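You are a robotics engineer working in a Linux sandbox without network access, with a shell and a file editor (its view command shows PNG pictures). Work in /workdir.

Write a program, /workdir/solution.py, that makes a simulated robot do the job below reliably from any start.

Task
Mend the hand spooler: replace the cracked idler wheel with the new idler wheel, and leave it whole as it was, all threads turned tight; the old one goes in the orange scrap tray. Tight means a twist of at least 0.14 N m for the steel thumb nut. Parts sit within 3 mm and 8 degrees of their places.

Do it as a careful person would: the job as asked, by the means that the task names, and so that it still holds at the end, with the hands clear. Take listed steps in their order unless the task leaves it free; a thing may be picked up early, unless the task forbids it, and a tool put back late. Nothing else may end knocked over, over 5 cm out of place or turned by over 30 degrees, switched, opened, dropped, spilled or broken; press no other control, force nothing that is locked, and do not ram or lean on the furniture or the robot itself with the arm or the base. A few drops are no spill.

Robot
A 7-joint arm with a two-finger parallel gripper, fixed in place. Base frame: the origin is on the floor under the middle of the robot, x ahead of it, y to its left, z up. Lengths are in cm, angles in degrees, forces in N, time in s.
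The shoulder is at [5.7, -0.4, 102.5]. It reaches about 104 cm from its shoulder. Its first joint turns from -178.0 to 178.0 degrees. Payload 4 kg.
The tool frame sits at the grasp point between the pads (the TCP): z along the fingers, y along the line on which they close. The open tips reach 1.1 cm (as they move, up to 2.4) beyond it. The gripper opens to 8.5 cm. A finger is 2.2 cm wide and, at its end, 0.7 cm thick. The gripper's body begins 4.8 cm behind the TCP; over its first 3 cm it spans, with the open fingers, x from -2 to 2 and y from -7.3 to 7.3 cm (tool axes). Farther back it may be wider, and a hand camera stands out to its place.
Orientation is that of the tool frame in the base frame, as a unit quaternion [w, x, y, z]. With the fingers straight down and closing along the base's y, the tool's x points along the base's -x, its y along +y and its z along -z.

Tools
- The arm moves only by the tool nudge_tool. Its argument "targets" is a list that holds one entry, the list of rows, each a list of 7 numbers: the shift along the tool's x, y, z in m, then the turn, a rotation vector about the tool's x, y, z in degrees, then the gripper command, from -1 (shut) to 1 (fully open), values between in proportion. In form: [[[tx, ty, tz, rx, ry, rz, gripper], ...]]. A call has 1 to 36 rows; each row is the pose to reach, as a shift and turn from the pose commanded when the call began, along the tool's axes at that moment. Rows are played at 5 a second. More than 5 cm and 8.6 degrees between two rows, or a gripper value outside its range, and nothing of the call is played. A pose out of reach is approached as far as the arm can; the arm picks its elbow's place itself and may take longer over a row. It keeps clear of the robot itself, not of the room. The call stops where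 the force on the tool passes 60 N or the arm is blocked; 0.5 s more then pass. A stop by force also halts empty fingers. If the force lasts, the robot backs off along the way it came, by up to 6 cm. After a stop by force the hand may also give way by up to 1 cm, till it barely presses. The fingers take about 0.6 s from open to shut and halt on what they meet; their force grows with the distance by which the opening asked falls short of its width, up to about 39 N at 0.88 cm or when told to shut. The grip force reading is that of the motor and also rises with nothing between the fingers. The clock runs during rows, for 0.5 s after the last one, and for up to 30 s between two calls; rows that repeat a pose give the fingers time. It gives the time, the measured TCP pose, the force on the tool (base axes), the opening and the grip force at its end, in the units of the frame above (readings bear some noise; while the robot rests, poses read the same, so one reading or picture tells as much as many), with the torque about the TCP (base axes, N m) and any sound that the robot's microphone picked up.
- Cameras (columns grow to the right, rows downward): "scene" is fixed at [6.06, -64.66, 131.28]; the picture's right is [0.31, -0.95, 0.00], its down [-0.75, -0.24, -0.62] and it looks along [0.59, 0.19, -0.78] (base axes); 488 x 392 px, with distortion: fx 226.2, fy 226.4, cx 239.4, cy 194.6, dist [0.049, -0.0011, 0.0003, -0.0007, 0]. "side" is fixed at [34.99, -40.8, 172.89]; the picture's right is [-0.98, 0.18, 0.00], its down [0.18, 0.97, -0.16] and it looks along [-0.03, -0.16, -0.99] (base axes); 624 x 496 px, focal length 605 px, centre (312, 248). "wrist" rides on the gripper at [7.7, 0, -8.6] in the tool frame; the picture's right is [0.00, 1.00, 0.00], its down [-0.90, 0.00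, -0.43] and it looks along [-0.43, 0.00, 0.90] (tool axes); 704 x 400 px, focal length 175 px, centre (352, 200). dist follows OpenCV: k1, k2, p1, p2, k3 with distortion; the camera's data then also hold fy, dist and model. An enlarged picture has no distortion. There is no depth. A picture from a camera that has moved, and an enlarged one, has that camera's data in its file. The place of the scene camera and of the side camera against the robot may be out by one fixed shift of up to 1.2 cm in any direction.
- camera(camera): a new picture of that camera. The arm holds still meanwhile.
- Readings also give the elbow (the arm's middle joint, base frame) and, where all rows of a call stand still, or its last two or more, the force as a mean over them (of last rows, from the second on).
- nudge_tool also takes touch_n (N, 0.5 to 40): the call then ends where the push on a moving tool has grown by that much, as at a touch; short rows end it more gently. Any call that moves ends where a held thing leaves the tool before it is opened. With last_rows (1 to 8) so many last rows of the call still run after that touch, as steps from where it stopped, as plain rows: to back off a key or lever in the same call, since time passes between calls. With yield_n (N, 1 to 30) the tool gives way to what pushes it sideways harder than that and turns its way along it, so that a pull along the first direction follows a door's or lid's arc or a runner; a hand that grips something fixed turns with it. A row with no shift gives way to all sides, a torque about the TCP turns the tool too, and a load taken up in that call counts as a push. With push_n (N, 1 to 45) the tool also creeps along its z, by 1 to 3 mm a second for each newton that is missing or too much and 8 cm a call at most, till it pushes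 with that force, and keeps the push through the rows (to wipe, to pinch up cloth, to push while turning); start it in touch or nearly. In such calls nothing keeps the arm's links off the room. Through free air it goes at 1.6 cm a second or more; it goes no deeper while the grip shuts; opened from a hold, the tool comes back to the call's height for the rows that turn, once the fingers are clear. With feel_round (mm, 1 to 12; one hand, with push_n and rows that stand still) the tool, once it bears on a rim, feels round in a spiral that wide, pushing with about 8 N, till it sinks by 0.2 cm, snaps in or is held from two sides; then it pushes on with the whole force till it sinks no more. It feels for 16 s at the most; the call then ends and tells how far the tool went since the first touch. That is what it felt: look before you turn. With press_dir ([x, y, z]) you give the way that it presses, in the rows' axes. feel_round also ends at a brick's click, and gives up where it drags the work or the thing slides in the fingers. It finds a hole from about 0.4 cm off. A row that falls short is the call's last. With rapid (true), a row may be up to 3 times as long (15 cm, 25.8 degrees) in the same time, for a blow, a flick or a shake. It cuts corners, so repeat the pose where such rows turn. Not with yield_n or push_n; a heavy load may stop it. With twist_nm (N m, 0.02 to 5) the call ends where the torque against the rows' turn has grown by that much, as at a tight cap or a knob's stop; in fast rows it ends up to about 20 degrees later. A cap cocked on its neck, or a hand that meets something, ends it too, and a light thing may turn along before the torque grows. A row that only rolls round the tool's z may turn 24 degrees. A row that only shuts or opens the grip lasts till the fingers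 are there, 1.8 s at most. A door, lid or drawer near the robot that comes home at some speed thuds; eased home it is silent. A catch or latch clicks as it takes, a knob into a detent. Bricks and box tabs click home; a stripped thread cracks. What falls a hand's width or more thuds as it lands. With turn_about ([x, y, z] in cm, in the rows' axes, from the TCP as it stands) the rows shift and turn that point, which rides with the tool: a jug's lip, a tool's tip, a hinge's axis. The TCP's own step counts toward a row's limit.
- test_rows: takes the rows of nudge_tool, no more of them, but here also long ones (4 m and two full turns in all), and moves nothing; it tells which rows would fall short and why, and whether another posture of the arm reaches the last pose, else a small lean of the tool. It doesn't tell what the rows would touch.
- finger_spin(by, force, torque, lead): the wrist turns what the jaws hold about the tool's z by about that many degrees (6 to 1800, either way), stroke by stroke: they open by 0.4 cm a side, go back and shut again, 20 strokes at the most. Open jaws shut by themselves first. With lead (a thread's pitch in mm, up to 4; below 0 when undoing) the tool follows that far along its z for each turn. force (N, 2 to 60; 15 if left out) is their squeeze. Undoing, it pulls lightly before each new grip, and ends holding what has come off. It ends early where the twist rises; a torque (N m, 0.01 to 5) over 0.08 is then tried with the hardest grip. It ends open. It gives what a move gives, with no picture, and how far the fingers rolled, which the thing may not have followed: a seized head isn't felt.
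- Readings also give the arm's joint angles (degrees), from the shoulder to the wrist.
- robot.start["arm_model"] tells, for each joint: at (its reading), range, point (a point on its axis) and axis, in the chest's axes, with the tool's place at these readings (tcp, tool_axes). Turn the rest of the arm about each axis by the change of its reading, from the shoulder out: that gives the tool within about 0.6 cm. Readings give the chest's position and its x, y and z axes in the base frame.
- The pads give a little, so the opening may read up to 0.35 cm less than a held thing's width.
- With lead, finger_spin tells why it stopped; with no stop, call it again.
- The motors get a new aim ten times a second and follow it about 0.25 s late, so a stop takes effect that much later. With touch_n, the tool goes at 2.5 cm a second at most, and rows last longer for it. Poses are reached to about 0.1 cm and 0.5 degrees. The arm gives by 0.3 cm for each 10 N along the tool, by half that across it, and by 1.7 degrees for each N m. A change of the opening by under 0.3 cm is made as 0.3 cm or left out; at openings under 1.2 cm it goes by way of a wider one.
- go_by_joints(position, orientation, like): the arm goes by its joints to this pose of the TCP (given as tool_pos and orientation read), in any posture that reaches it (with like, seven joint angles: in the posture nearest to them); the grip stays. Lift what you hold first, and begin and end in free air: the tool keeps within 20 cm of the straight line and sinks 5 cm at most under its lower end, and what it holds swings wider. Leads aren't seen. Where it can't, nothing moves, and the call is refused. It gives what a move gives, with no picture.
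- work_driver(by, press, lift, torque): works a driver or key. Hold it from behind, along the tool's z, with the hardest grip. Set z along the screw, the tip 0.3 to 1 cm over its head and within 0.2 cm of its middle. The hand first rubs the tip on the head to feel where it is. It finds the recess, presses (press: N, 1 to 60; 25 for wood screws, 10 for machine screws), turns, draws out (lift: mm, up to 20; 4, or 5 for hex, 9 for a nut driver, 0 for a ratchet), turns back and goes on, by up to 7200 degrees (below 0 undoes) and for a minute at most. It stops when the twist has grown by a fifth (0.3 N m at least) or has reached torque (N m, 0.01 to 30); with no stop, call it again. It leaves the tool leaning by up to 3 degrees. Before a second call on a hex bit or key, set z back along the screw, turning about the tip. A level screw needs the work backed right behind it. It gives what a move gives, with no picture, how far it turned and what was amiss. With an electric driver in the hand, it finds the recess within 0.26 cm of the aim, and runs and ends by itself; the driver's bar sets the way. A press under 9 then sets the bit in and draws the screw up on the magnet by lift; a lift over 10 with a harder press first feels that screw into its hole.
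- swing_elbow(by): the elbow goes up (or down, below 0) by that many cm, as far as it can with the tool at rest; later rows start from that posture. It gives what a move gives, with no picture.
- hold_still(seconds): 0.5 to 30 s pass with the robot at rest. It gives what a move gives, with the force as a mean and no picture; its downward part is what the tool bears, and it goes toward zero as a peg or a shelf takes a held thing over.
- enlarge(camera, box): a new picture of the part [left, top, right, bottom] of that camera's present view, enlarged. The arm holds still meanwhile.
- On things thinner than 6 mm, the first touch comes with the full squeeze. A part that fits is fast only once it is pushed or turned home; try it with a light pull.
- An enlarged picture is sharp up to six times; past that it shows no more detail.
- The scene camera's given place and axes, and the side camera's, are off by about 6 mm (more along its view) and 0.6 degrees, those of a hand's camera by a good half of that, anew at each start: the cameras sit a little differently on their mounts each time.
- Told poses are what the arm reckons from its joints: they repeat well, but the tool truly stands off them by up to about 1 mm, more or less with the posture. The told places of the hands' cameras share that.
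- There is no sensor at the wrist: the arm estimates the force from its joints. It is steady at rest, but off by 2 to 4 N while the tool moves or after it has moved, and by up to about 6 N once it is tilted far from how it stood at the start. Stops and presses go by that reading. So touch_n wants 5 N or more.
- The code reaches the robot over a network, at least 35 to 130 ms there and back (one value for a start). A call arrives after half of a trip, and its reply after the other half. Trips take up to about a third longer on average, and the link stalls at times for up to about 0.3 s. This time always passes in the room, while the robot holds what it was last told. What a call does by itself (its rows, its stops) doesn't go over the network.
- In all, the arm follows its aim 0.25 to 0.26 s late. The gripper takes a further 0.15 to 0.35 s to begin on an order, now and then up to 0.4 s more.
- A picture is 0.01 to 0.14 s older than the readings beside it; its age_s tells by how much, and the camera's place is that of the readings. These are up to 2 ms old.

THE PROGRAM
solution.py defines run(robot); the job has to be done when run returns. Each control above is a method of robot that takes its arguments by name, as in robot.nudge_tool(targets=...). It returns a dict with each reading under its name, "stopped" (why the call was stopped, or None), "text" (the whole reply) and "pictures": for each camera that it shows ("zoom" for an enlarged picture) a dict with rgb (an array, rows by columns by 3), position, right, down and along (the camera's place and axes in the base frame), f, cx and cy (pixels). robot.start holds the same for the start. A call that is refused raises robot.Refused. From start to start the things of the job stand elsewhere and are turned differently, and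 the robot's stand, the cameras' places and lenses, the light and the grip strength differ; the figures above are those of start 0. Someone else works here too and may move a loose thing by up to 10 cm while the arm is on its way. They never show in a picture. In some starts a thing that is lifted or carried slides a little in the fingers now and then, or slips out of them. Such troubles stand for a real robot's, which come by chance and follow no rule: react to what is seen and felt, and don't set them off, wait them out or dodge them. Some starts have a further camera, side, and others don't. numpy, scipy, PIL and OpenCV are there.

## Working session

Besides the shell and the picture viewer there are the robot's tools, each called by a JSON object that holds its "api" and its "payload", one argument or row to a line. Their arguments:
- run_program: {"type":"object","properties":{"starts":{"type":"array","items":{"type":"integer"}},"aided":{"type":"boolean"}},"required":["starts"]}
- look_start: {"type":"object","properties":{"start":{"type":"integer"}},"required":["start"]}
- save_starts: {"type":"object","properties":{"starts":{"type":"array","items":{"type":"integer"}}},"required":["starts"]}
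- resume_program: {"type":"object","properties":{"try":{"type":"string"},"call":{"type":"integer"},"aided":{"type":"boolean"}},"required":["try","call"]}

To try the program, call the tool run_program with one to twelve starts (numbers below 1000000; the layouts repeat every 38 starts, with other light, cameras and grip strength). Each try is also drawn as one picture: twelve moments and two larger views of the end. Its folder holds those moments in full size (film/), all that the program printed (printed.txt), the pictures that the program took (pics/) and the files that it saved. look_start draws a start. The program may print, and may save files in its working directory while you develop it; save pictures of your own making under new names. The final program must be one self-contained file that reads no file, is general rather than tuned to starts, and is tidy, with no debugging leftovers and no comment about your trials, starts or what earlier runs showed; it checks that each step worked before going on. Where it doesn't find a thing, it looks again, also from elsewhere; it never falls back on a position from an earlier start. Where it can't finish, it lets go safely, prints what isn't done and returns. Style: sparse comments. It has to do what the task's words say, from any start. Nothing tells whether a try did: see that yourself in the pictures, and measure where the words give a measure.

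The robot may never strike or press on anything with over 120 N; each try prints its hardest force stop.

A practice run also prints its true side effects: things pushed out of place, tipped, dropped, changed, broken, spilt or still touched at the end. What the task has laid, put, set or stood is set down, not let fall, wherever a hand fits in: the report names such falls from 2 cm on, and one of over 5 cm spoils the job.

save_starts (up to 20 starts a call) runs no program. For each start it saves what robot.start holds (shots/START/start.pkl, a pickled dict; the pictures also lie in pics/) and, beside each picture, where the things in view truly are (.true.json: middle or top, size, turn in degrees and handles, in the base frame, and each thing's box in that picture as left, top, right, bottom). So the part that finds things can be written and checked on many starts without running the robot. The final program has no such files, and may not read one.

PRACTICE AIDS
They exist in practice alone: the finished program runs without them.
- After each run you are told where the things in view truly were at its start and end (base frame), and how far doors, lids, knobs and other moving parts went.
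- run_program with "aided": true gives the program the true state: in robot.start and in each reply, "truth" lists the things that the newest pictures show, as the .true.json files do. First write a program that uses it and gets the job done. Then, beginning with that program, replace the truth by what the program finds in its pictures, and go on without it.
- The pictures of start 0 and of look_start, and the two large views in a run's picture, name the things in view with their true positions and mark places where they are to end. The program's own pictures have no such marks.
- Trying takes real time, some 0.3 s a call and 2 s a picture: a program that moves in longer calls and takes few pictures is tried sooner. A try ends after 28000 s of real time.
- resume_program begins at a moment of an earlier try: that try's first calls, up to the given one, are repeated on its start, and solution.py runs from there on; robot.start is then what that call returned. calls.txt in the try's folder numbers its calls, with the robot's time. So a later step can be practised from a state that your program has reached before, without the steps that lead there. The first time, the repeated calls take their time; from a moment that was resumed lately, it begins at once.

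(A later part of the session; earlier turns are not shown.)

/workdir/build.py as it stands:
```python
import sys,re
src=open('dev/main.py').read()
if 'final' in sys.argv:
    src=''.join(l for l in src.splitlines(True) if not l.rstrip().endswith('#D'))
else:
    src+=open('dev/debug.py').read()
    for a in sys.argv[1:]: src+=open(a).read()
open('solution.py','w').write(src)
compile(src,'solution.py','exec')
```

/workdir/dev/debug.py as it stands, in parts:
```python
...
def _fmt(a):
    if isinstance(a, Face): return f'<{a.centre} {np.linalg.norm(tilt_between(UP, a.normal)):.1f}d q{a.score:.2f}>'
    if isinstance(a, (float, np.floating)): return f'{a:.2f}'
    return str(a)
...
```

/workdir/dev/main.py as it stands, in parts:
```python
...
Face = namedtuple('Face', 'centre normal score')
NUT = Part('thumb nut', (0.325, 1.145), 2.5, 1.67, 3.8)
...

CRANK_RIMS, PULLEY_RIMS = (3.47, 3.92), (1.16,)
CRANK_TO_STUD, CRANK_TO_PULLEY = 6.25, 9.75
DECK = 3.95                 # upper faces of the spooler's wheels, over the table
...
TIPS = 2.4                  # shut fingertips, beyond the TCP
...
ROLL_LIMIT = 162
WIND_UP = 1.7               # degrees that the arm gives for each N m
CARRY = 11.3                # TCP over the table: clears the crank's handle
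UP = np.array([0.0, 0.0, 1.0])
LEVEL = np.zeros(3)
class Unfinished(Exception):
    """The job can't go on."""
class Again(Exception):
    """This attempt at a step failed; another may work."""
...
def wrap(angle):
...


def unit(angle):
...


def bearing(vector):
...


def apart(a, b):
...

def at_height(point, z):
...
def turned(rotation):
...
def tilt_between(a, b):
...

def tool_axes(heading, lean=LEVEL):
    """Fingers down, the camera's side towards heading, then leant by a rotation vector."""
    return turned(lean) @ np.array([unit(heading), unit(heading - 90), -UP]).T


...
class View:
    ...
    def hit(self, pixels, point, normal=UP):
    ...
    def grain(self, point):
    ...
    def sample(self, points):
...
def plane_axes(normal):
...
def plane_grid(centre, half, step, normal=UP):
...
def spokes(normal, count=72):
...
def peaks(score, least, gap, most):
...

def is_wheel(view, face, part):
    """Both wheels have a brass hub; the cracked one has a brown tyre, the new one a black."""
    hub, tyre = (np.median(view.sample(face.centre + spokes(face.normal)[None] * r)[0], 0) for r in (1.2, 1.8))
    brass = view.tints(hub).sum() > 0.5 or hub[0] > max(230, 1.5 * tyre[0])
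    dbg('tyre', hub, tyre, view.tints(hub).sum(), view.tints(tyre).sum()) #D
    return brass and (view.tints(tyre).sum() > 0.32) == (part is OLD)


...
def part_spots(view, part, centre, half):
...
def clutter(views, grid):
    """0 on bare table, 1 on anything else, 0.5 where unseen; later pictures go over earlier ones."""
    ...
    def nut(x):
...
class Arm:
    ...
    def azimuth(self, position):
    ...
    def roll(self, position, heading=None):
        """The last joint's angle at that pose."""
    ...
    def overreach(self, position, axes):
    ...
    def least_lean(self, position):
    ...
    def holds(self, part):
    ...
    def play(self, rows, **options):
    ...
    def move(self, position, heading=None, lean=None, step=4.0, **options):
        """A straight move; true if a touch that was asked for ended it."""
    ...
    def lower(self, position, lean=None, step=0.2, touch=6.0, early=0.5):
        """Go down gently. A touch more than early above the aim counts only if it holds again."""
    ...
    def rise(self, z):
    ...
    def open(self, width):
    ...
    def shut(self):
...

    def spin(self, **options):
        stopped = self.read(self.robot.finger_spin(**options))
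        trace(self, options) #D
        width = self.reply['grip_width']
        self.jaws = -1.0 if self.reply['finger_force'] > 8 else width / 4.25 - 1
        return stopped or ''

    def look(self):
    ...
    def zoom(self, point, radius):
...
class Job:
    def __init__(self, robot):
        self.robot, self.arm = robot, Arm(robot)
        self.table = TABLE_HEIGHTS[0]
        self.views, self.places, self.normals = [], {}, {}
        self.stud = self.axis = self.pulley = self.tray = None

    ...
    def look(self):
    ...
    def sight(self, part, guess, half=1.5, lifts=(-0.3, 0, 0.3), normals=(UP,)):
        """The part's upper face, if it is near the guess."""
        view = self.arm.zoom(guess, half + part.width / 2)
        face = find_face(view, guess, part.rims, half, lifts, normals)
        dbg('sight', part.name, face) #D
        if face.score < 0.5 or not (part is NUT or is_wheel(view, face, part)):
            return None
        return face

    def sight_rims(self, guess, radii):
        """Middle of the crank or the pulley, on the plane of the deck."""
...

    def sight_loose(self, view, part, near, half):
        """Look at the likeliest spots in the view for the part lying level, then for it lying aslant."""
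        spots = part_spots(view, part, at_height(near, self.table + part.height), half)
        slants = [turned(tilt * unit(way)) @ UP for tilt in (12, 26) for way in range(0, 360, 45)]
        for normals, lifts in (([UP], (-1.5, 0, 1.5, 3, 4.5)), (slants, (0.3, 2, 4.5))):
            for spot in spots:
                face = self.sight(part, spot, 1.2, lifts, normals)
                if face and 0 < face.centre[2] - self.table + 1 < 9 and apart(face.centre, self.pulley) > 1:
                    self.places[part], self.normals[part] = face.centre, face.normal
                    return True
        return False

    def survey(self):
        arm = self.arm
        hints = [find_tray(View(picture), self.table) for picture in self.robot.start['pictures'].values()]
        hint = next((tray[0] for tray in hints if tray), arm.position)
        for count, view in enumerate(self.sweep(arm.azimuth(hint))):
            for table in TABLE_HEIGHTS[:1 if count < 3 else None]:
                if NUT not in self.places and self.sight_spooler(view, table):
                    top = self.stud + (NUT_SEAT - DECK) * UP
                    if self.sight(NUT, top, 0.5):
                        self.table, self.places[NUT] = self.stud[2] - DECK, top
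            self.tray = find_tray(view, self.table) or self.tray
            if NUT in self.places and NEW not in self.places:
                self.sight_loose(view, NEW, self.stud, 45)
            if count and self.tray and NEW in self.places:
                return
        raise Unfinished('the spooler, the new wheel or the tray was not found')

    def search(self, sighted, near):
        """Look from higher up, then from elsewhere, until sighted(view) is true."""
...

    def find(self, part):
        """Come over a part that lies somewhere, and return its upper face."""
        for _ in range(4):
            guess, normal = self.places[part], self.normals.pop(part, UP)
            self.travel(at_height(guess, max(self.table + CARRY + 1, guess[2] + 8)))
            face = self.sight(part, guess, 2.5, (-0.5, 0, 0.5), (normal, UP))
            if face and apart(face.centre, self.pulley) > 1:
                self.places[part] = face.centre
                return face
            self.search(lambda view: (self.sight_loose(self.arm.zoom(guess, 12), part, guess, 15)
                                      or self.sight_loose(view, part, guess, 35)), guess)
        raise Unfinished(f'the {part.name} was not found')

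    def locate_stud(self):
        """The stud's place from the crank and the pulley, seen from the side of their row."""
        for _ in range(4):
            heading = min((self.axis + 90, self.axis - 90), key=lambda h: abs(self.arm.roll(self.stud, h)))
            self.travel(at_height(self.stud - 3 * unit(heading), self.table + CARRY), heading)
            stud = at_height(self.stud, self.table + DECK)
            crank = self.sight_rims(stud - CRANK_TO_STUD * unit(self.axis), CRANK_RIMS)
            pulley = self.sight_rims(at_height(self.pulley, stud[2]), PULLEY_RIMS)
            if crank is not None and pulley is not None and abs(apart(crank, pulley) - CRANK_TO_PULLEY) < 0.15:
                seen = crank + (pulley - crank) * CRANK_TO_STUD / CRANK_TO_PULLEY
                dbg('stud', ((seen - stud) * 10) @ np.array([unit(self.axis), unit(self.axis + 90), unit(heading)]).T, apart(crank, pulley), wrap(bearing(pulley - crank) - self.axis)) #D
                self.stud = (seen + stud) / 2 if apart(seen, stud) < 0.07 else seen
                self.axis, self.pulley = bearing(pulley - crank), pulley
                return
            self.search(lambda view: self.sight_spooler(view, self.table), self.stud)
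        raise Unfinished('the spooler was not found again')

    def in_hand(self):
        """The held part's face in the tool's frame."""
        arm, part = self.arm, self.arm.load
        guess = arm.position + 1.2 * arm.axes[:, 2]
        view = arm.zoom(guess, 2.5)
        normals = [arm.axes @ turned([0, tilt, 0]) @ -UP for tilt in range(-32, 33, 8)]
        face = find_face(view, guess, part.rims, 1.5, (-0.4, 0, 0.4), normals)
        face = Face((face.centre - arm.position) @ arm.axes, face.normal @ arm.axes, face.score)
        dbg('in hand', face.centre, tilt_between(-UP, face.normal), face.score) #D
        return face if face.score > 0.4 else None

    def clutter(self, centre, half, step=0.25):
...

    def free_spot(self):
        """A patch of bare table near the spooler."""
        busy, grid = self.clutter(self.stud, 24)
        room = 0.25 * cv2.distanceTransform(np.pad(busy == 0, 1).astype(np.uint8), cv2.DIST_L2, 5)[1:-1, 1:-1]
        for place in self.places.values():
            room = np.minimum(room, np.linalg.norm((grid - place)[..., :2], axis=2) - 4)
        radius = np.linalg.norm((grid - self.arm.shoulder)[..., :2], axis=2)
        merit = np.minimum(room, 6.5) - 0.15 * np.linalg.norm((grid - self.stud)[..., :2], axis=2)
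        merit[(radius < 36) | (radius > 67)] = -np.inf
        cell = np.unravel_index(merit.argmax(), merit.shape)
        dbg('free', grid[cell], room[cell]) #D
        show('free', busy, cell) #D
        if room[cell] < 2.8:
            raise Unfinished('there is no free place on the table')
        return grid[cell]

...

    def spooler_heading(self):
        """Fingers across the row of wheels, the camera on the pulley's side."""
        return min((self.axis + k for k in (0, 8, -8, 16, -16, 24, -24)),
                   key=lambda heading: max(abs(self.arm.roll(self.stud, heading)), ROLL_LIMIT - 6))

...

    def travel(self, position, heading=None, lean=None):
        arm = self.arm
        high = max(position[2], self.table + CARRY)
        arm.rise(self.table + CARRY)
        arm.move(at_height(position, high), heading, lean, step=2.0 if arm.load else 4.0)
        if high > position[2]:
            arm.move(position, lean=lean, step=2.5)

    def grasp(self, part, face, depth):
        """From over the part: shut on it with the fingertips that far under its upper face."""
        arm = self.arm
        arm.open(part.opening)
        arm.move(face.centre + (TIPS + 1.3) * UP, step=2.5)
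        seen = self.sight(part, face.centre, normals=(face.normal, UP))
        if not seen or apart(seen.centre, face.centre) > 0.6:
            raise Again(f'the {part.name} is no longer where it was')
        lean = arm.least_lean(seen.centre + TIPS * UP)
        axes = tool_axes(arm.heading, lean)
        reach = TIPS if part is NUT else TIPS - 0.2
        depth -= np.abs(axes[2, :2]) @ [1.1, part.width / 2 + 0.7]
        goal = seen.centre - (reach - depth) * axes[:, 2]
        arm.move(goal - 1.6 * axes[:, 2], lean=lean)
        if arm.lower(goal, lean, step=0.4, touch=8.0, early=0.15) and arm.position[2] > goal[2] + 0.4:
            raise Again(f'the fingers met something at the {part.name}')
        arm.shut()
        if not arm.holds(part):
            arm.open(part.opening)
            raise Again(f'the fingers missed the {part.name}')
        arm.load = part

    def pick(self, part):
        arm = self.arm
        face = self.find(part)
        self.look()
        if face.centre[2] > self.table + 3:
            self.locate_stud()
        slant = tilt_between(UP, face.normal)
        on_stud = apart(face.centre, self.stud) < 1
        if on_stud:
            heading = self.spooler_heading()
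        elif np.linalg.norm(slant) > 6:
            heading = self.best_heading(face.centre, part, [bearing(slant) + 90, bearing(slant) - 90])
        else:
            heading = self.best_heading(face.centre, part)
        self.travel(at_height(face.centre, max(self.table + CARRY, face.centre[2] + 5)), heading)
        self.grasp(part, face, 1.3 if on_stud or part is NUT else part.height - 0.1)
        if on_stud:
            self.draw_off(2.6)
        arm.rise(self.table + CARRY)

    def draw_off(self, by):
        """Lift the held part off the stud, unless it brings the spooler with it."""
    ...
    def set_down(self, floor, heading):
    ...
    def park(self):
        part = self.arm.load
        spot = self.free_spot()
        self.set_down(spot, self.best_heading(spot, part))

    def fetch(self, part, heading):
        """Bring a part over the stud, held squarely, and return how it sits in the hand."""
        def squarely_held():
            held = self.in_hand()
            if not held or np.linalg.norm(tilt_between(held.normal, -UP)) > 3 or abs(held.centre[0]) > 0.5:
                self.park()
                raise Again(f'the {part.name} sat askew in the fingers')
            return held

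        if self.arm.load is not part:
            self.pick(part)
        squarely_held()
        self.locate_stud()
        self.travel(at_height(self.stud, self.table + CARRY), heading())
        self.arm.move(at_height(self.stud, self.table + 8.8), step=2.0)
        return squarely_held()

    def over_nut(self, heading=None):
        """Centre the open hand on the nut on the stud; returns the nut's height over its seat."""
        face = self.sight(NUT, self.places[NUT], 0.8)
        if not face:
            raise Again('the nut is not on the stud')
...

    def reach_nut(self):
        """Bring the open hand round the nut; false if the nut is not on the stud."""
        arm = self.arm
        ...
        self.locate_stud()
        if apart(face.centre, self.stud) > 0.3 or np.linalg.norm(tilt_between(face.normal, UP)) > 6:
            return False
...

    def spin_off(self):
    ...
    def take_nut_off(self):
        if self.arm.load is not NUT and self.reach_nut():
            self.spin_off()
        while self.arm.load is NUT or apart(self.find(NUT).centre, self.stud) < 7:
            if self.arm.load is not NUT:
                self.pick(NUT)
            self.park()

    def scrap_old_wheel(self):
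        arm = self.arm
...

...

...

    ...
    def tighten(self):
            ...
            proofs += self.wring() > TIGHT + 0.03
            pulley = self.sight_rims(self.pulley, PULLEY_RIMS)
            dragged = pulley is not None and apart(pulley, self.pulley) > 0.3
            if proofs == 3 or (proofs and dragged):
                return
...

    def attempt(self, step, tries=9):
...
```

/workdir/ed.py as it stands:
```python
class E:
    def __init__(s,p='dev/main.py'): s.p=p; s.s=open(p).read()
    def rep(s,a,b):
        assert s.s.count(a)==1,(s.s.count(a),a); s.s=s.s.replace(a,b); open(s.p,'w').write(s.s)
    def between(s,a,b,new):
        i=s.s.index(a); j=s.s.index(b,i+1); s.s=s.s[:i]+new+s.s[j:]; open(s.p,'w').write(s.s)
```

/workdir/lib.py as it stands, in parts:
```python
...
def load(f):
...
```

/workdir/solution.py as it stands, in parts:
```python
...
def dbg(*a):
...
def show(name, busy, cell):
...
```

```bash
cd /workdir; cp dev/main.py dev/main_v17.py; python3 - <<'E'
from ed import E
e=E()
e.rep("""CRANK_RIMS, PULLEY_RIMS =""","""# The nut's outline as radius and depth: bore, face, chamfer, knurl, underside, collar, its end, bore.
NUT_PROFILE = ((0, 0), (0.325, 0), (1.145, 0), (1.25, 0.1), (1.25, 1.05),
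               (0.73, 1.05), (0.73, 1.67), (0.325, 1.67), (0, 1.67))
KNURL = 0.55                # middle of the knurl, under the nut's face
CRANK_RIMS, PULLEY_RIMS =""")
e.rep("""CARRY = 11.3                # TCP over the table: clears the crank's handle
""","""HIGH, LOW = 11.3, 8.5       # TCP over the table: clear of the crank's handle; clear of the stud
DIP, LIFT = -22, 53         # how far the hand leans near the table, the camera's side down and up
# Knuckles, camera and wrist: ahead, aside and back from the fingertips.
HAND_OUTLINE = ((0, 7.5, 7), (5, 4, 12), (8, 2, 11), (10.5, 1, 11), (-3, 3, 12), (-4, 3, 20), (-4, 3, 30))
""")
e.s=e.s.replace('CARRY','HIGH')
e.rep("""def tool_axes(""","""def slant(normal):
    return np.linalg.norm(tilt_between(UP, normal))


def slanted(tilts, every):
    return [turned(tilt * unit(way)) @ UP for tilt in tilts for way in range(0, 360, every)]


def tool_axes(""")
e.rep("""def is_wheel(""",'''def line_field(grey):
    """Like edge_field, but thinned, so that ribs and rims stand out from shading."""
    image = cv2.GaussianBlur(np.log(grey + 25), (0, 0), 0.7)
    gx, gy = cv2.Sobel(image, -1, 1, 0, scale=0.125), cv2.Sobel(image, -1, 0, 1, scale=0.125)
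    xx, yy, xy = (cv2.GaussianBlur(a, (0, 0), 0.8) for a in (gx * gx, gy * gy, gx * gy))
    return np.dstack([xx - yy, 2 * xy]) / (xx + yy + cv2.GaussianBlur(xx + yy, (0, 0), 2.5) + 0.02 ** 2)[..., None]


def nut_sketch(normal, toward, step):
    """A drawing of the nut as seen from that direction, on a ground of 100."""
    along, around = np.arange(0, len(NUT_PROFILE) - 1, 1 / 48), np.arange(480) * 2 * np.pi / 480
    radius, depth = (np.interp(along, range(len(NUT_PROFILE)), values) for values in zip(*NUT_PROFILE))
    points = (spokes(normal, 480)[:, None] * radius[:, None] + normal * (KNURL - depth)[:, None]).reshape(-1, 3)
    stripes = np.sin(np.outer(around, [0, 0, 0, 24, 0, 12, 0, 0])) * 25 * (1 - (normal @ toward) ** 2)
    shades = (stripes + [20, 140, 110, 70, 50, 90, 130, 20])[:, along.astype(int)].ravel()
    order, size = np.argsort(points @ toward), 2 * round(1.6 / step) + 1
    columns, rows = np.floor(points[order] @ plane_axes(toward).T * 2 / step).astype(int).T + size
    image = np.full((2 * size, 2 * size), 100, np.float32)
    image[rows, columns] = shades[order]
    return cv2.resize(image, (size, size), interpolation=cv2.INTER_AREA)


def match_nut(view, guess, half, floors, normals):
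    """For each normal, the nut that fits best near the guess, resting at one of these heights."""
    toward, step = (view.eye - guess) / np.linalg.norm(view.eye - guess), max(0.035, view.grain(guess))
    grids = [plane_grid(view.hit(view.pixel(guess), (z + 1.1) * UP), half + 1.6, step, toward) for z in floors]
    fields, nuts = [line_field(view.sample(grid).mean(2)) for grid in grids], []
    for normal in normals:
        sketch = nut_sketch(normal, toward, step)
        lines, mask = line_field(sketch), cv2.dilate(np.float32(sketch != 100), np.ones((7, 7)))
        weight, fits = (lines ** 2).sum(), []
        for z, grid, field in zip(floors, grids, fields):
            busy = cv2.matchTemplate((field ** 2).sum(2), mask, cv2.TM_CCORR).clip(0)
            score = cv2.matchTemplate(field, lines, cv2.TM_CCORR) / np.sqrt((busy + 0.05 * weight) * weight)
            row, column = np.add(np.unravel_index(score.argmax(), score.shape), len(sketch) // 2)
            fits.append((score.max() - 0.03 * (z > floors[0]), z, view.pixel(grid[row, column])))
        score, z, pixel = max(fits, key=lambda fit: fit[0])
        rest = max(r * np.linalg.norm(normal[:2]) + (d - KNURL) * normal[2] for r, d in NUT_PROFILE)
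        nuts.append(Face(view.hit(pixel, (z + rest) * UP) + KNURL * normal, normal, score))
    return sorted(nuts, key=lambda nut: -nut.score)


def find_nut(view, guess, half, table):
    """The nut upright, upside down, leaning on its collar, on its side or against something."""
    normals = [UP, *slanted([180], 360), *slanted((51, 90), 12), *slanted((20, 160), 60)]
    rough = match_nut(view, guess, half, table + np.array([0, 1.4, 4.1]), normals)
    knurl = rough[0].centre - KNURL * rough[0].normal
    return match_nut(view, knurl, 0.4, table + np.arange(0, 5, 0.6), [nut.normal for nut in rough[:10]])[0]


def is_wheel(''')
e.rep("self.views, self.places, self.normals = [], {}, {}","self.views, self.places = [], {}")
e.rep("""        if face.score < 0.5 or not (part is NUT or is_wheel(view, face, part)):
            return None
        return face
""",'''        if part is NUT:
            return face if face.score > 0.7 else None
        return face if face.score > 0.5 and is_wheel(view, face, part) else None

    def sight_lying(self, part, guess, half):
        """The part near the guess, on whatever it lies and however it is tilted."""
        if part is NUT:
            face = find_nut(self.arm.zoom(guess, half + 1.8), guess, half, self.table)
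            dbg('nut', face, bearing(face.normal)) #D
            if face.score < 0.35:
                return None
            if face.score < 0.48 or slant(face.normal) < 30:
                face = self.sight(NUT, face.centre, 0.8, (-1, -0.5, 0, 0.5, 1), (face.normal, UP))
        else:
            face = (self.sight(part, guess, half, (-1.5, -0.5, 0, 0.5, 1.5, 3, 4.5), (UP, UP))
                    or self.sight(part, guess, half, (0, 1.5, 4), slanted((14, 28), 45)))
        if not face or not -1 < face.centre[2] - self.table < 8 or apart(face.centre, self.pulley) < 1:
            return None
        if apart(face.centre, self.crank()) < 3 and face.centre[2] < self.table + DECK:
            return None
        self.places[part] = face.centre
        return face

    def crank(self):
        return at_height(self.stud, self.table + DECK) - CRANK_TO_STUD * unit(self.axis)
''')
e.between("    def sight_loose(","    def survey(",'''    def sight_loose(self, view, part, near, half, misses=()):
        """Look at the view's likeliest spots for the part, but for those that misled twice."""
        return any(self.sight_lying(part, spot, 1.2)
                   for spot in part_spots(view, part, at_height(near, self.table + part.height), half)
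                   if sum(apart(spot, miss) < 1.5 for miss in misses) < 2)

''')
e.between("    def find(self","    def locate_stud(",'''    def find(self, part):
        """Come over a part that lies somewhere, and return its upper face."""
        misses = []
        while len(misses) < 8:
            guess = self.places[part]
            self.travel(at_height(guess, max(self.table + HIGH + 1, guess[2] + 8)),
                        self.arm.azimuth(guess) + (60 if len(misses) % 2 else -60) if misses else None)
            if face := self.sight_lying(part, guess, 2.5):
                return face
            misses.append(guess)
            self.search(lambda view: (self.sight_loose(self.arm.zoom(guess, 12), part, guess, 15, misses)
                                      or self.sight_loose(view, part, self.arm.position, 35, misses)), guess)
        raise Unfinished(f'the {part.name} was not found')

''')
e.rep("""            crank = self.sight_rims(stud - CRANK_TO_STUD * unit(self.axis), CRANK_RIMS)
""","""            crank = self.sight_rims(self.crank(), CRANK_RIMS)
""")
e.rep("""    def in_hand(self):""",'''    def spooler_shift(self):
        """How far the pulley or the crank is seen from where it was; infinite if neither is seen."""
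        for guess, radii in ((self.pulley, PULLEY_RIMS), (self.crank(), CRANK_RIMS)):
            seen = self.sight_rims(guess, radii)
            if seen is not None:
                dbg('shift', apart(seen, guess)) #D
                return apart(seen, guess)
        return math.inf

    def in_hand(self):''')
e.between("    def free_spot(","    def spooler_heading(",'''    def free_spots(self):
        """Patches of bare table near the spooler and away from its crank, the best first."""
        busy, grid = self.clutter(self.stud, 24)
        room = 0.25 * cv2.distanceTransform(np.pad(busy == 0, 1).astype(np.uint8), cv2.DIST_L2, 5)[1:-1, 1:-1]
        for part, place in self.places.items():
            if part is not self.arm.load:
                room = np.minimum(room, np.linalg.norm((grid - place)[..., :2], axis=2) - 4)
        radius = np.linalg.norm((grid - self.arm.shoulder)[..., :2], axis=2)
        merit = (10 + np.minimum(room, 6.5) - 0.15 * np.linalg.norm((grid - self.stud)[..., :2], axis=2)
                 - ((grid - self.stud) @ unit(self.axis) < -2))
        cells = peaks(merit * ((room > 2.8) & (radius > 36) & (radius < 67)), 1, 16, 8)
        if not cells:
            raise Unfinished('there is no free place on the table')
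        dbg('free', grid[cells[0]], room[cells[0]]) #D
        show('free', busy, cells[0]) #D
        return [grid[cell] for cell in cells]

    def crowding(self, centre, half, part):
        """A function that rates a grasp: low where the hand keeps far from other things."""
        arm = self.arm
        busy, grid = self.clutter(centre, half)
        busy, tip = cv2.GaussianBlur(busy, (0, 0), 3), part.opening / 2 + 1
        outline = np.array([(x, side * y, -back) for side in (-1, 1)
                            for x, y, back in ((0, tip, 0), (0, tip + 1.5, 4), *HAND_OUTLINE)])

        def rate(place, heading, lean):
            axes = tool_axes(heading, lean)
            points = outline @ axes.T
            columns, rows = np.clip((place + points - grid[0, 0]) / 0.25, 0, len(grid) - 1).astype(int).T[:2]
            beyond = (abs(arm.roll(place, heading)) > ROLL_LIMIT - 4
                      or not -36 < arm.overreach(at_height(place, self.table + 3), axes) < 0)
            return (busy[rows, columns] @ np.maximum(3 * np.exp(-points[:, 2] / 6), 0.2)
                    + 0.002 * abs(wrap(heading - arm.heading)) + 100 * beyond)

        return rate

    def best_heading(self, place, part, headings=range(0, 360, 10)):
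        rate, lean = self.crowding(place, 14, part), self.arm.least_lean(at_height(place, self.table + 3))
        return min(headings, key=lambda heading: rate(place, heading, lean) + 0.6 * abs(lean @ unit(heading)))

''')
e.between("    def travel(","    def grasp(",'''    def travel(self, position, heading=None, lean=None):
        """A load is carried low, unless it has to pass the crank's handle."""
        arm = self.arm
        handle = self.crank() - unit(self.axis)
        low = arm.load and min(apart(point, handle) for point in np.linspace(arm.position, position)) > 6.8
        clear = self.table + (LOW if low else HIGH)
        arm.rise(clear)
        arm.move(at_height(position, max(position[2], clear)), heading, lean, step=2.0 if arm.load else 4.0)
        if clear > position[2] + 0.1:
            arm.move(position, lean=lean, step=2.5)

''')
e.between("        arm.shut()\n        if not arm.holds(part):","    def pick(",'''        arm.take(part)

    def stand_up(self, face):
        """Take the fallen nut, and put it down turned as far upright as the hand can lean."""
        arm = self.arm
        rate = self.crowding(face.centre, 20, NUT)

        def turn_needed(heading, lean):
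            x, _, z = face.normal @ tool_axes(heading, lean)
            return (math.degrees(math.atan2(x, -z)) + 130) % 360 - 130

        def cost(grip):
            turn = turn_needed(*grip)
            return rate(face.centre, *grip) + abs(turn - np.clip(turn, DIP, LIFT)) / 25

        ways = range(0, 360, 10) if slant(face.normal) > 150 else (0, 180, 10, -10)
        heading, lean = min(((heading, arm.least_lean(face.centre + TIPS * UP) + dip * unit(heading - 90))
                             for heading in np.add(bearing(face.normal), ways) for dip in (0, DIP)), key=cost)
        dbg('stand up', heading, lean, cost((heading, lean)), turn_needed(heading, lean)) #D
        down = tool_axes(heading, lean)[:, 2]
        knurl = face.centre - KNURL * face.normal
        arm.open(NUT.opening + 0.6)
        self.travel(knurl - (TIPS + 3) * down, heading, lean)
        face = self.sight_lying(NUT, knurl, 1.0)
        if not face or apart(face.centre - KNURL * face.normal, knurl) > 1:
            raise Again('the nut is no longer where it was')
        knurl = face.centre - KNURL * face.normal
        arm.move(knurl - (TIPS + 1.8) * down, lean=lean)
        if arm.lower(knurl - (TIPS - 0.6) * down, lean, step=0.3, early=1.0):
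            arm.move(arm.position + 0.2 * UP, lean=lean)
        arm.take(NUT)
        held, turn = (knurl - arm.position) @ arm.axes, turn_needed(heading, lean)
        turn = np.clip(turn, DIP, LIFT) if turn < LIFT + 112 else 0
        arm.rise(self.table + LOW)

        rate = self.crowding(self.stud, 40, NUT)
        spot, heading = min(((spot, arm.azimuth(spot) + side * way) for spot in self.free_spots()
                             for side in (-1, 1) for way in range(45, 110, 15)),
                            key=lambda at: sum(rate(*at, t * unit(at[1] - 90)) for t in (turn, DIP)))
        lean = turn * unit(heading - 90)
        dbg('lay', spot, heading, turn, held, rate(spot, heading, lean)) #D
        goal = spot + 1.3 * UP - tool_axes(heading, lean) @ held
        self.travel(at_height(spot, self.table + LOW), heading)
        arm.move(goal + 1.8 * UP, lean=lean)
        if not arm.lower(goal - 1.5 * UP, lean, early=2.0):
            raise Again('nothing bore the nut')
        dbg('laid', arm.position - goal) #D
        arm.open(NUT.opening)
        arm.rise(arm.position[2] + 4)
        self.places[NUT] = spot + 1.3 * UP

''')
e.rep("""    def spin(self, **options):""","""    def take(self, part):
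        self.shut()
        if not self.holds(part):
            self.open(part.opening)
            raise Again(f'the fingers missed the {part.name}')
        self.load = part

    def spin(self, **options):""")
e.between("        face = self.find(part)\n        self.look()","        if on_stud:\n            heading",'''        for _ in range(6):
            face = self.find(part)
            self.look()
            if part is not NUT or slant(face.normal) < 30:
                break
            self.stand_up(face)
        else:
            raise Unfinished('the nut does not stay upright')
        if face.centre[2] > self.table + 3:
            self.locate_stud()
        on_stud = apart(face.centre, self.stud) < 1
''')
e.rep("""        elif np.linalg.norm(slant) > 6:
            heading = self.best_heading(face.centre, part, [bearing(slant) + 90, bearing(slant) - 90])""","""        elif slant(face.normal) > 6:
            heading = self.best_heading(face.centre, part, [bearing(face.normal), bearing(-face.normal)])""")
e.rep("""            self.draw_off(2.6)
        arm.rise(self.table + HIGH)""","""            self.draw_off(2.6)
        arm.rise(self.table + LOW)""")
e.rep("self.travel(at_height(floor, self.table + HIGH), heading)\n        arm.move(place + 3.5","self.travel(at_height(floor, self.table + LOW), heading)\n        arm.move(place + 3.5")
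e.rep("""            arm.rise(self.table + HIGH)
            raise Again(f'nothing bore""","""            arm.rise(self.table + LOW)
            raise Again(f'nothing bore""")
e.rep("""        spot = self.free_spot()
        self.set_down(spot, self.best_heading(spot, part))""","""        spot = self.free_spots()[0]
        self.set_down(spot, self.best_heading(spot, part))
        if not self.sight(part, self.places[part], 1.0):
            raise Again(f'the {part.name} does not stand where it was put')""")
e.between("        if self.arm.load is not part:\n            self.pick(part)\n        squarely","    def over_nut(",'''        self.locate_stud()
        if self.arm.load is not part:
            self.pick(part)
        squarely_held()
        self.travel(at_height(self.stud, self.table + LOW), heading())
        if self.spooler_shift() > 0.12:
            self.locate_stud()
            self.travel(at_height(self.stud, self.table + LOW), heading())
        return squarely_held()

''')
e.rep("np.linalg.norm(tilt_between(face.normal, UP)) > 6","slant(face.normal) > 6")
e.rep("np.linalg.norm(tilt_between(held.normal, -UP)) > 3","slant(-held.normal) > 3")
e.between("        if self.arm.load is not NUT and self.reach_nut():","    def scrap_old_wheel(",'''        if self.arm.load is not NUT and self.reach_nut():
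            self.spin_off()
        if self.arm.load is not NUT:
            self.pick(NUT)
        self.park()

''')
e.rep("self.travel(at_height(floor - 5 * unit(heading), self.table + HIGH), heading)","self.travel(at_height(floor - 5 * unit(heading), self.table + LOW), heading)")
e.rep("""            pulley = self.sight_rims(self.pulley, PULLEY_RIMS)
            dragged = pulley is not None and apart(pulley, self.pulley) > 0.3
""","""            dragged = 0.3 < self.spooler_shift() < math.inf
""")
E
cat > dev/exp_drop.py <<'E'

import random
def run(robot):
    job = Job(robot); arm = job.arm
    job.attempt(job.survey); job.attempt(job.measure); job.reach_nut(); job.spin_off()
    def truth():
        r = robot.camera(camera='scene'); t = [x for x in r['truth'] if x['name'].startswith('steel')]
        if not t:
            r = robot.camera(camera='wrist'); t = [x for x in r['truth'] if x['name'].startswith('steel')]
        return t[0] if t else None
    try:
      for k in range(5):
        spot = job.free_spots()[0]
        share = random.uniform(0, 0.6); way = (spot - job.stud) * [1, 1, 0]
        job.travel(at_height(job.stud + share * way, job.table + LOW), arm.azimuth(spot) + random.uniform(-90, 90))
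        arm.load = None; arm.jaws = 0.0
        way = way / np.linalg.norm(way) @ arm.axes
        arm.play([[*(way * 0.012 * i), 0, 0, 0] for i in range(1, 4)])
        robot.hold_still(seconds=2); arm.shut()
        job.places[NUT] = at_height(arm.position, job.table + NUT.height)
        t = truth(); dbg('DROP', k, share, t and (t['centre'], t['tilt']))
        if not t or t['centre'][2] < 73: break
        job.attempt(lambda: job.pick(NUT)); job.in_hand()
        dbg('GOT', arm.reply['clock'])
    except Unfinished as trouble: dbg('FAILED', trouble); print(trouble)
E
python3 build.py dev/exp_drop.py; python3 - <<'E'
from solution import *
import pickle,glob,time
for f in sorted(glob.glob('runs/018_*/drops.pkl'))[2:5]:
    for k,(t,views,stud,axis) in enumerate(pickle.load(open(f,'rb'))):
        v=View.__new__(View); v.__dict__=views[2]; v.rgb=v.rgb.astype(np.float32); c=np.array(t['centre'])
        t0=time.time(); n=find_nut(v,c+[0.8,-0.6,0.4],2.5,74.0)
        print(t['tilt'],round(slant(n.normal)),round(bearing(n.normal)),'%.2f'%n.score,n.centre-0.835*n.normal-c,round(time.time()-t0,1))
E
```

```text
0 0 0 0.72 [-0.03 -0.08  0.04] 3.3
0 0 0 0.82 [-0.   -0.04  0.04] 3.0
180 0 -90 0.73 [ 0.08 -0.06  0.03] 3.1
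180 0 -90 0.65 [-0.03 -0.07  0.03] 3.0
90 90 42 0.68 [ 0.11 -0.14 -0.05] 2.8
0 0 0 0.79 [-0.04 -0.02  0.04] 3.2
90 90 -42 0.69 [ 0.   -0.06 -0.05] 3.4
51 51 -102 0.71 [-0.03  0.03  0.01] 3.3
90 90 162 0.59 [-0.06 -0.19 -0.05] 3.2
90 90 162 0.62 [-0.04 -0.05 -0.05] 3.1
180 0 -90 0.75 [ 0.01 -0.04  0.03] 3.2
180 0 -90 0.63 [-0.03 -0.08  0.03] 3.2
180 0 -90 0.68 [-0.03 -0.09  0.03] 3.3
180 0 -90 0.68 [0.02 0.02 0.03] 3.4
```

```bash
cd /workdir; python3 - <<'E'
from ed import E
e=E()
e.rep("    return np.linalg.norm(tilt_between(UP, normal))\n","    return math.degrees(math.atan2(np.linalg.norm(normal[:2]), normal[2]))\n")
e=E('dev/debug.py')
e.rep("np.linalg.norm(tilt_between(UP, a.normal))","slant(a.normal)")
E
python3 build.py dev/exp_drop.py
```

```text
(no output)
```

{"api": "run_program", "payload": {
  "starts": [30,31,32,33,34,35],
  "aided": true
}}

```text
start 30: the program ran to its end; ended at 722 s after 338 calls; force stops 0; side effects: hw worn is still touched; picture: runs/019_start30/film.png
truly, at the start (base frame, cm): hand spooler middle [27.5, -47.4, 76.4], turned -147.0 degrees; new idler wheel middle [3.7, -43.1, 74.6], turned 48.0 degrees; steel thumb nut middle [26.0, -48.4, 78.9], turned -147.0 degrees; cracked idler wheel middle [26.0, -48.4, 77.4], turned -147.0 degrees; tray top [45.0, -53.7, 74.4], turned -180.0 degrees; crank wheel middle [31.4, -44.8, 77.4], turned to 0.0 degrees (shut 0.0, open 360.0); orange scrap tray middle [45.0, -53.7, 75.0], turned -180.0 degrees; bobbin pulley middle [23.1, -50.3, 77.5], turned to 0.0 degrees (shut 0.0, open 360.0)
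truly, at the end (base frame, cm): hand spooler middle [27.5, -47.4, 76.4], turned -147.0 degrees; new idler wheel middle [3.7, -43.1, 74.6], turned 48.0 degrees; steel thumb nut middle [21.9, -46.7, 76.4], turned -145.0 degrees; cracked idler wheel middle [26.0, -48.4, 77.4], turned -156.0 degrees; tray top [45.0, -53.7, 74.4], turned -180.0 degrees; bobbin pulley middle [23.1, -50.3, 77.5], turned to 1.1 degrees (shut 0.0, open 360.0); crank wheel middle [31.4, -44.8, 77.4], turned to -0.0 degrees (shut 0.0, open 360.0); orange scrap tray middle [45.0, -53.7, 75.0], turned -180.0 degrees; hand spooler leaflet middle [19.1, -81.1, 87.3], turned 175.0 degrees; lace spire middle [-14.0, -44.7, 78.9], turned -180.0 degrees; lace roof middle [-13.5, -58.7, 77.3], turned -90.0 degrees
truly, parts that move: crank wheel turns from 0 (shut) to 360 (open) degrees: 0 at the start, 0 to 0 on the way, -0 at the end; bobbin pulley turns from 0 (shut) to 360 (open) degrees: 0 at the start, 0 to 1.1 on the way, 1.1 at the end
AGAIN the fingers missed the thumb nut
AGAIN the thumb nut slipped out of the fingers
AGAIN the fingers met something at the thumb nut
AGAIN the fingers met something at the thumb nut
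AGAIN the fingers met something at the thumb nut
AGAIN the fingers met something at the thumb nut
AGAIN the fingers met something at the thumb nut
AGAIN the fingers met something at the thumb nut
AGAIN the fingers met something at the thumb nut
AGAIN the fingers met something at the thumb nut
AGAIN the fingers met something at the thumb nut
the fingers met something at the thumb nut

start 31: the program ran to its end; ended at 317 s after 66 calls; force stops 0; side effects: none; picture: runs/019_start31/film.png
truly, at the start (base frame, cm): hand spooler middle [43.7, -30.7, 76.4], turned -117.0 degrees; new idler wheel middle [29.3, -39.4, 74.6], turned -10.0 degrees; steel thumb nut middle [42.9, -32.3, 78.9], turned -117.0 degrees; cracked idler wheel middle [42.9, -32.3, 77.4], turned -117.0 degrees; tray top [62.7, -13.2, 74.4], turned -135.0 degrees; lace spire middle [14.6, -48.6, 78.9], turned -135.0 degrees; lace roof middle [24.9, -58.1, 77.3], turned -45.0 degrees; tall lace wall middle [15.0, -65.9, 81.1], turned -135.0 degrees; lace fence middle [6.9, -57.8, 76.8], turned -135.0 degrees; lace fence middle [9.5, -60.5, 76.8], turned -135.0 degrees; lace fence middle [4.2, -55.1, 76.8], turned -135.0 degrees; tall lace wall middle [17.7, -68.6, 81.1], turned -135.0 degrees; lace fence middle [12.2, -63.1, 76.8], turned -135.0 degrees; bobbin pulley middle [41.3, -35.4, 77.5], turned to 0.0 degrees (shut 0.0, open 360.0); tall lace wall middle [20.4, -71.3, 81.1], turned -135.0 degrees; narrow panel holder middle [13.6, -64.5, 74.9], turned -135.0 degrees
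truly, at the end (base frame, cm): 
truly, parts that move: bobbin pulley turns from 0 (shut) to 360 (open) degrees: 0 at the start, 0 to 0 on the way, 0 at the end; crank wheel turns from 0 (shut) to 360 (open) degrees: 0 at the start, 0 to 0 on the way, 0 at the end

start 32: the program crashed; ended at 387 s after 106 calls; force stops 0; side effects: none; picture: runs/019_start32/film.png
truly, at the start (base frame, cm): hand spooler middle [37.9, -45.8, 76.4], turned 177.0 degrees; new idler wheel middle [27.2, -54.8, 74.6], turned 166.0 degrees; steel thumb nut middle [36.1, -45.7, 78.9], turned 177.0 degrees; cracked idler wheel middle [36.1, -45.7, 77.4], turned 177.0 degrees; tray top [37.4, -58.5, 74.4], turned -177.0 degrees; lace spire middle [-9.0, -44.7, 78.9], turned 180.0 degrees; bobbin pulley middle [32.6, -45.5, 77.5], turned to 0.0 degrees (shut 0.0, open 360.0); lace roof middle [-8.5, -58.7, 77.3], turned -90.0 degrees; lace fence middle [-21.0, -41.9, 76.8], turned -180.0 degrees; lace fence middle [-21.0, -45.7, 76.8], turned -180.0 degrees; tall lace wall middle [-21.0, -57.2, 81.1], turned -180.0 degrees; tall lace wall middle [-21.0, -61.0, 81.1], turned -180.0 degrees; crank wheel middle [42.5, -46.1, 77.4], turned to 0.0 degrees (shut 0.0, open 360.0); narrow panel holder middle [-21.0, -55.2, 74.9], turned 180.0 degrees; orange scrap tray middle [37.4, -58.5, 75.0], turned -177.0 degrees; tall lace wall middle [-21.0, -64.8, 81.1], turned -180.0 degrees
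truly, at the end (base frame, cm): hand spooler middle [37.9, -45.8, 76.4], turned 177.0 degrees; new idler wheel middle [27.2, -54.8, 74.6], turned 166.0 degrees; steel thumb nut middle [19.9, -47.2, 74.8], turned -113.0 degrees; cracked idler wheel middle [36.1, -45.7, 77.4], turned 177.0 degrees; tray top [37.4, -58.5, 74.4], turned -177.0 degrees; bobbin pulley middle [32.6, -45.5, 77.5], turned to 0.0 degrees (shut 0.0, open 360.0); orange scrap tray middle [37.4, -58.5, 75.0], turned -177.0 degrees; crank wheel middle [42.5, -46.1, 77.4], turned to -0.0 degrees (shut 0.0, open 360.0); lace roof middle [-8.5, -58.7, 77.3], turned -90.0 degrees; lace spire middle [-9.0, -44.7, 78.9], turned 180.0 degrees; hand spooler leaflet middle [31.9, -85.3, 87.3], turned 161.0 degrees
truly, parts that move: bobbin pulley turns from 0 (shut) to 360 (open) degrees: 0 at the start, 0 to 0 on the way, 0 at the end; crank wheel turns from 0 (shut) to 360 (open) degrees: 0 at the start, 0 to 0 on the way, -0 at the end
Traceback (most recent call last):
  File "solution.py", line 1171, in run
    job.travel(at_height(job.stud + share * way, job.table + LOW), arm.azimuth(spot) + random.uniform(-90, 90))
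    ~~~~~~~~~~^^^^^^^^^^^^^^^^^^^^^^^^^^^^^^^^^^^^^^^^^^^^^^^^^^^^^^^^^^^^^^^^^^^^^^^^^^^^^^^^^^^^^^^^^^^^^^^^^
  File "solution.py", line 743, in travel
    arm.move(at_height(position, max(position[2], clear)), heading, lean, step=2.0 if arm.load else 4.0)
    ~~~~~~~~^^^^^^^^^^^^^^^^^^^^^^^^^^^^^^^^^^^^^^^^^^^^^^^^^^^^^^^^^^^^^^^^^^^^^^^^^^^^^^^^^^^^^^^^^^^^
  File "solution.py", line 450, in move
    stopped = self.play(rows + rows[-1:] * (0 if options else 2), **options)
  File "solution.py", line 435, in play
    raise Slipped(part)
<run_path>.Slipped: the thumb nut slipped out of the fingers

start 33: the program ran to its end; ended at 623 s after 235 calls; force stops 0; side effects: hw nut is still touched; picture: runs/019_start33/film.png
truly, at the start (base frame, cm): hand spooler middle [23.2, -65.1, 76.4], turned -137.0 degrees; new idler wheel middle [4.3, -69.4, 74.6], turned 12.0 degrees; steel thumb nut middle [21.9, -66.3, 78.9], turned -137.0 degrees; cracked idler wheel middle [21.9, -66.3, 77.4], turned -137.0 degrees; tray top [45.0, -68.7, 74.4], turned 180.0 degrees; lace spire middle [-14.0, -59.7, 78.9], turned 180.0 degrees; lace fence middle [-26.0, -56.9, 76.8], turned -180.0 degrees; lace fence middle [-26.0, -60.7, 76.8], turned -180.0 degrees; lace fence middle [-26.0, -64.5, 76.8], turned -180.0 degrees
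truly, at the end (base frame, cm): hand spooler middle [23.2, -65.1, 76.4], turned -137.0 degrees; new idler wheel middle [4.3, -69.4, 74.6], turned 12.0 degrees; steel thumb nut middle [0.5, -59.4, 80.4], turned 159.0 degrees; cracked idler wheel middle [21.9, -66.3, 77.4], turned -136.0 degrees; tray top [45.0, -68.7, 74.4], turned 180.0 degrees; lace spire middle [-14.0, -59.7, 78.9], turned 180.0 degrees; lace roof middle [-13.5, -73.7, 77.3], turned -90.0 degrees; bobbin pulley middle [19.4, -68.7, 77.5], turned to -0.0 degrees (shut 0.0, open 360.0); crank wheel middle [26.6, -62.0, 77.4], turned to 0.0 degrees (shut 0.0, open 360.0); lace fence middle [-26.0, -68.3, 76.8], turned -180.0 degrees; tall lace wall middle [-26.0, -72.2, 81.1], turned -180.0 degrees; narrow panel holder middle [-26.0, -70.2, 74.9], turned 180.0 degrees; tall lace wall middle [-26.0, -76.0, 81.1], turned -180.0 degrees; tall lace wall middle [-26.0, -79.8, 81.1], turned -180.0 degrees; tall lace wall middle [-26.0, -83.6, 81.1], turned -180.0 degrees
truly, parts that move: crank wheel turns from 0 (shut) to 360 (open) degrees: 0 at the start, 0 to 0 on the way, 0 at the end; bobbin pulley turns from 0 (shut) to 360 (open) degrees: 0 at the start, 0 to 0 on the way, -0 at the end
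AGAIN the thumb nut slipped out of the fingers

start 34: the program ran to its end; ended at 617 s after 258 calls; force stops 0; side effects: hw nut is still touched; picture: runs/019_start34/film.png
truly, at the start (base frame, cm): hand spooler middle [52.7, -25.1, 76.4], turned 163.0 degrees; new idler wheel middle [34.1, -36.8, 74.6], turned 120.0 degrees; steel thumb nut middle [51.0, -24.5, 78.9], turned 163.0 degrees; cracked idler wheel middle [51.0, -24.5, 77.4], turned 163.0 degrees; tray top [66.3, -9.7, 74.4], turned -135.0 degrees; orange scrap tray middle [66.3, -9.7, 75.0], turned -135.0 degrees
truly, at the end (base frame, cm): hand spooler middle [52.7, -25.1, 76.4], turned 163.0 degrees; new idler wheel middle [34.1, -36.8, 74.6], turned 120.0 degrees; steel thumb nut middle [44.7, -43.5, 80.6], turned -100.0 degrees; cracked idler wheel middle [51.0, -24.5, 77.4], turned 164.0 degrees; tray top [66.3, -9.7, 74.4], turned -135.0 degrees; lace roof middle [28.4, -54.6, 77.3], turned -45.0 degrees; bobbin pulley middle [47.7, -23.5, 77.5], turned to 0.0 degrees (shut 0.0, open 360.0); crank wheel middle [57.1, -26.4, 77.4], turned to 0.0 degrees (shut 0.0, open 360.0); lace spire middle [18.2, -45.0, 78.9], turned -135.0 degrees; tall lace wall middle [21.2, -65.1, 81.1], turned -135.0 degrees; tall lace wall middle [23.9, -67.8, 81.1], turned -135.0 degrees; tall lace wall middle [18.5, -62.4, 81.1], turned -135.0 degrees; tall lace wall middle [26.6, -70.5, 81.1], turned -135.0 degrees; narrow panel holder middle [17.1, -61.0, 74.9], turned -135.0 degrees; lace fence middle [15.8, -59.6, 76.8], turned -135.0 degrees; lace fence middle [13.1, -56.9, 76.8], turned -135.0 degrees
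truly, parts that move: bobbin pulley turns from 0 (shut) to 360 (open) degrees: 0 at the start, 0 to 0 on the way, 0 at the end; crank wheel turns from 0 (shut) to 360 (open) degrees: 0 at the start, 0 to 0 on the way, 0 at the end
AGAIN the nut is no longer where it was
AGAIN the fingers missed the thumb nut

start 35: the program ran to its end; ended at 505 s after 183 calls; force stops 0; side effects: none; picture: runs/019_start35/film.png
truly, at the start (base frame, cm): hand spooler middle [29.9, -48.3, 76.4], turned -139.0 degrees; new idler wheel middle [8.4, -46.0, 74.6], turned -17.0 degrees; steel thumb nut middle [28.5, -49.5, 78.9], turned -139.0 degrees; cracked idler wheel middle [28.5, -49.5, 77.4], turned -139.0 degrees; tray top [50.0, -53.7, 74.4], turned 180.0 degrees; crank wheel middle [33.4, -45.3, 77.4], turned to 0.0 degrees (shut 0.0, open 360.0); orange scrap tray middle [50.0, -53.7, 75.0], turned 180.0 degrees
truly, at the end (base frame, cm): hand spooler middle [29.8, -48.3, 76.4], turned -140.0 degrees; new idler wheel middle [8.4, -46.0, 74.6], turned -17.0 degrees; steel thumb nut middle [28.1, -53.2, 76.4], turned 94.0 degrees; cracked idler wheel middle [28.5, -49.4, 77.4], turned -140.0 degrees; tray top [50.0, -53.7, 74.4], turned 180.0 degrees; bobbin pulley middle [25.8, -51.7, 77.5], turned to 263.2 degrees (shut 0.0, open 360.0); crank wheel middle [33.4, -45.3, 77.4], turned to 0.0 degrees (shut 0.0, open 360.0); orange scrap tray middle [50.0, -53.7, 75.0], turned 180.0 degrees; hand spooler leaflet middle [29.5, -81.5, 87.3], turned -175.0 degrees; lace roof middle [-8.5, -58.7, 77.3], turned -90.0 degrees; lace spire middle [-9.0, -44.7, 78.9], turned 180.0 degrees
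truly, parts that move: crank wheel turns from 0 (shut) to 360 (open) degrees: 0 at the start, 0 to 0 on the way, 0 at the end; bobbin pulley turns from 0 (shut) to 360 (open) degrees: 0 at the start, 0 to 269.2 on the way, 263.2 at the end
AGAIN the fingers missed the thumb nut
AGAIN the fingers missed the thumb nut
AGAIN the fingers missed the thumb nut
AGAIN the fingers missed the thumb nut
AGAIN the fingers missed the thumb nut
AGAIN the fingers missed the thumb nut
AGAIN the fingers missed the thumb nut
AGAIN the fingers missed the thumb nut
AGAIN the fingers missed the thumb nut
the fingers missed the thumb nut
```

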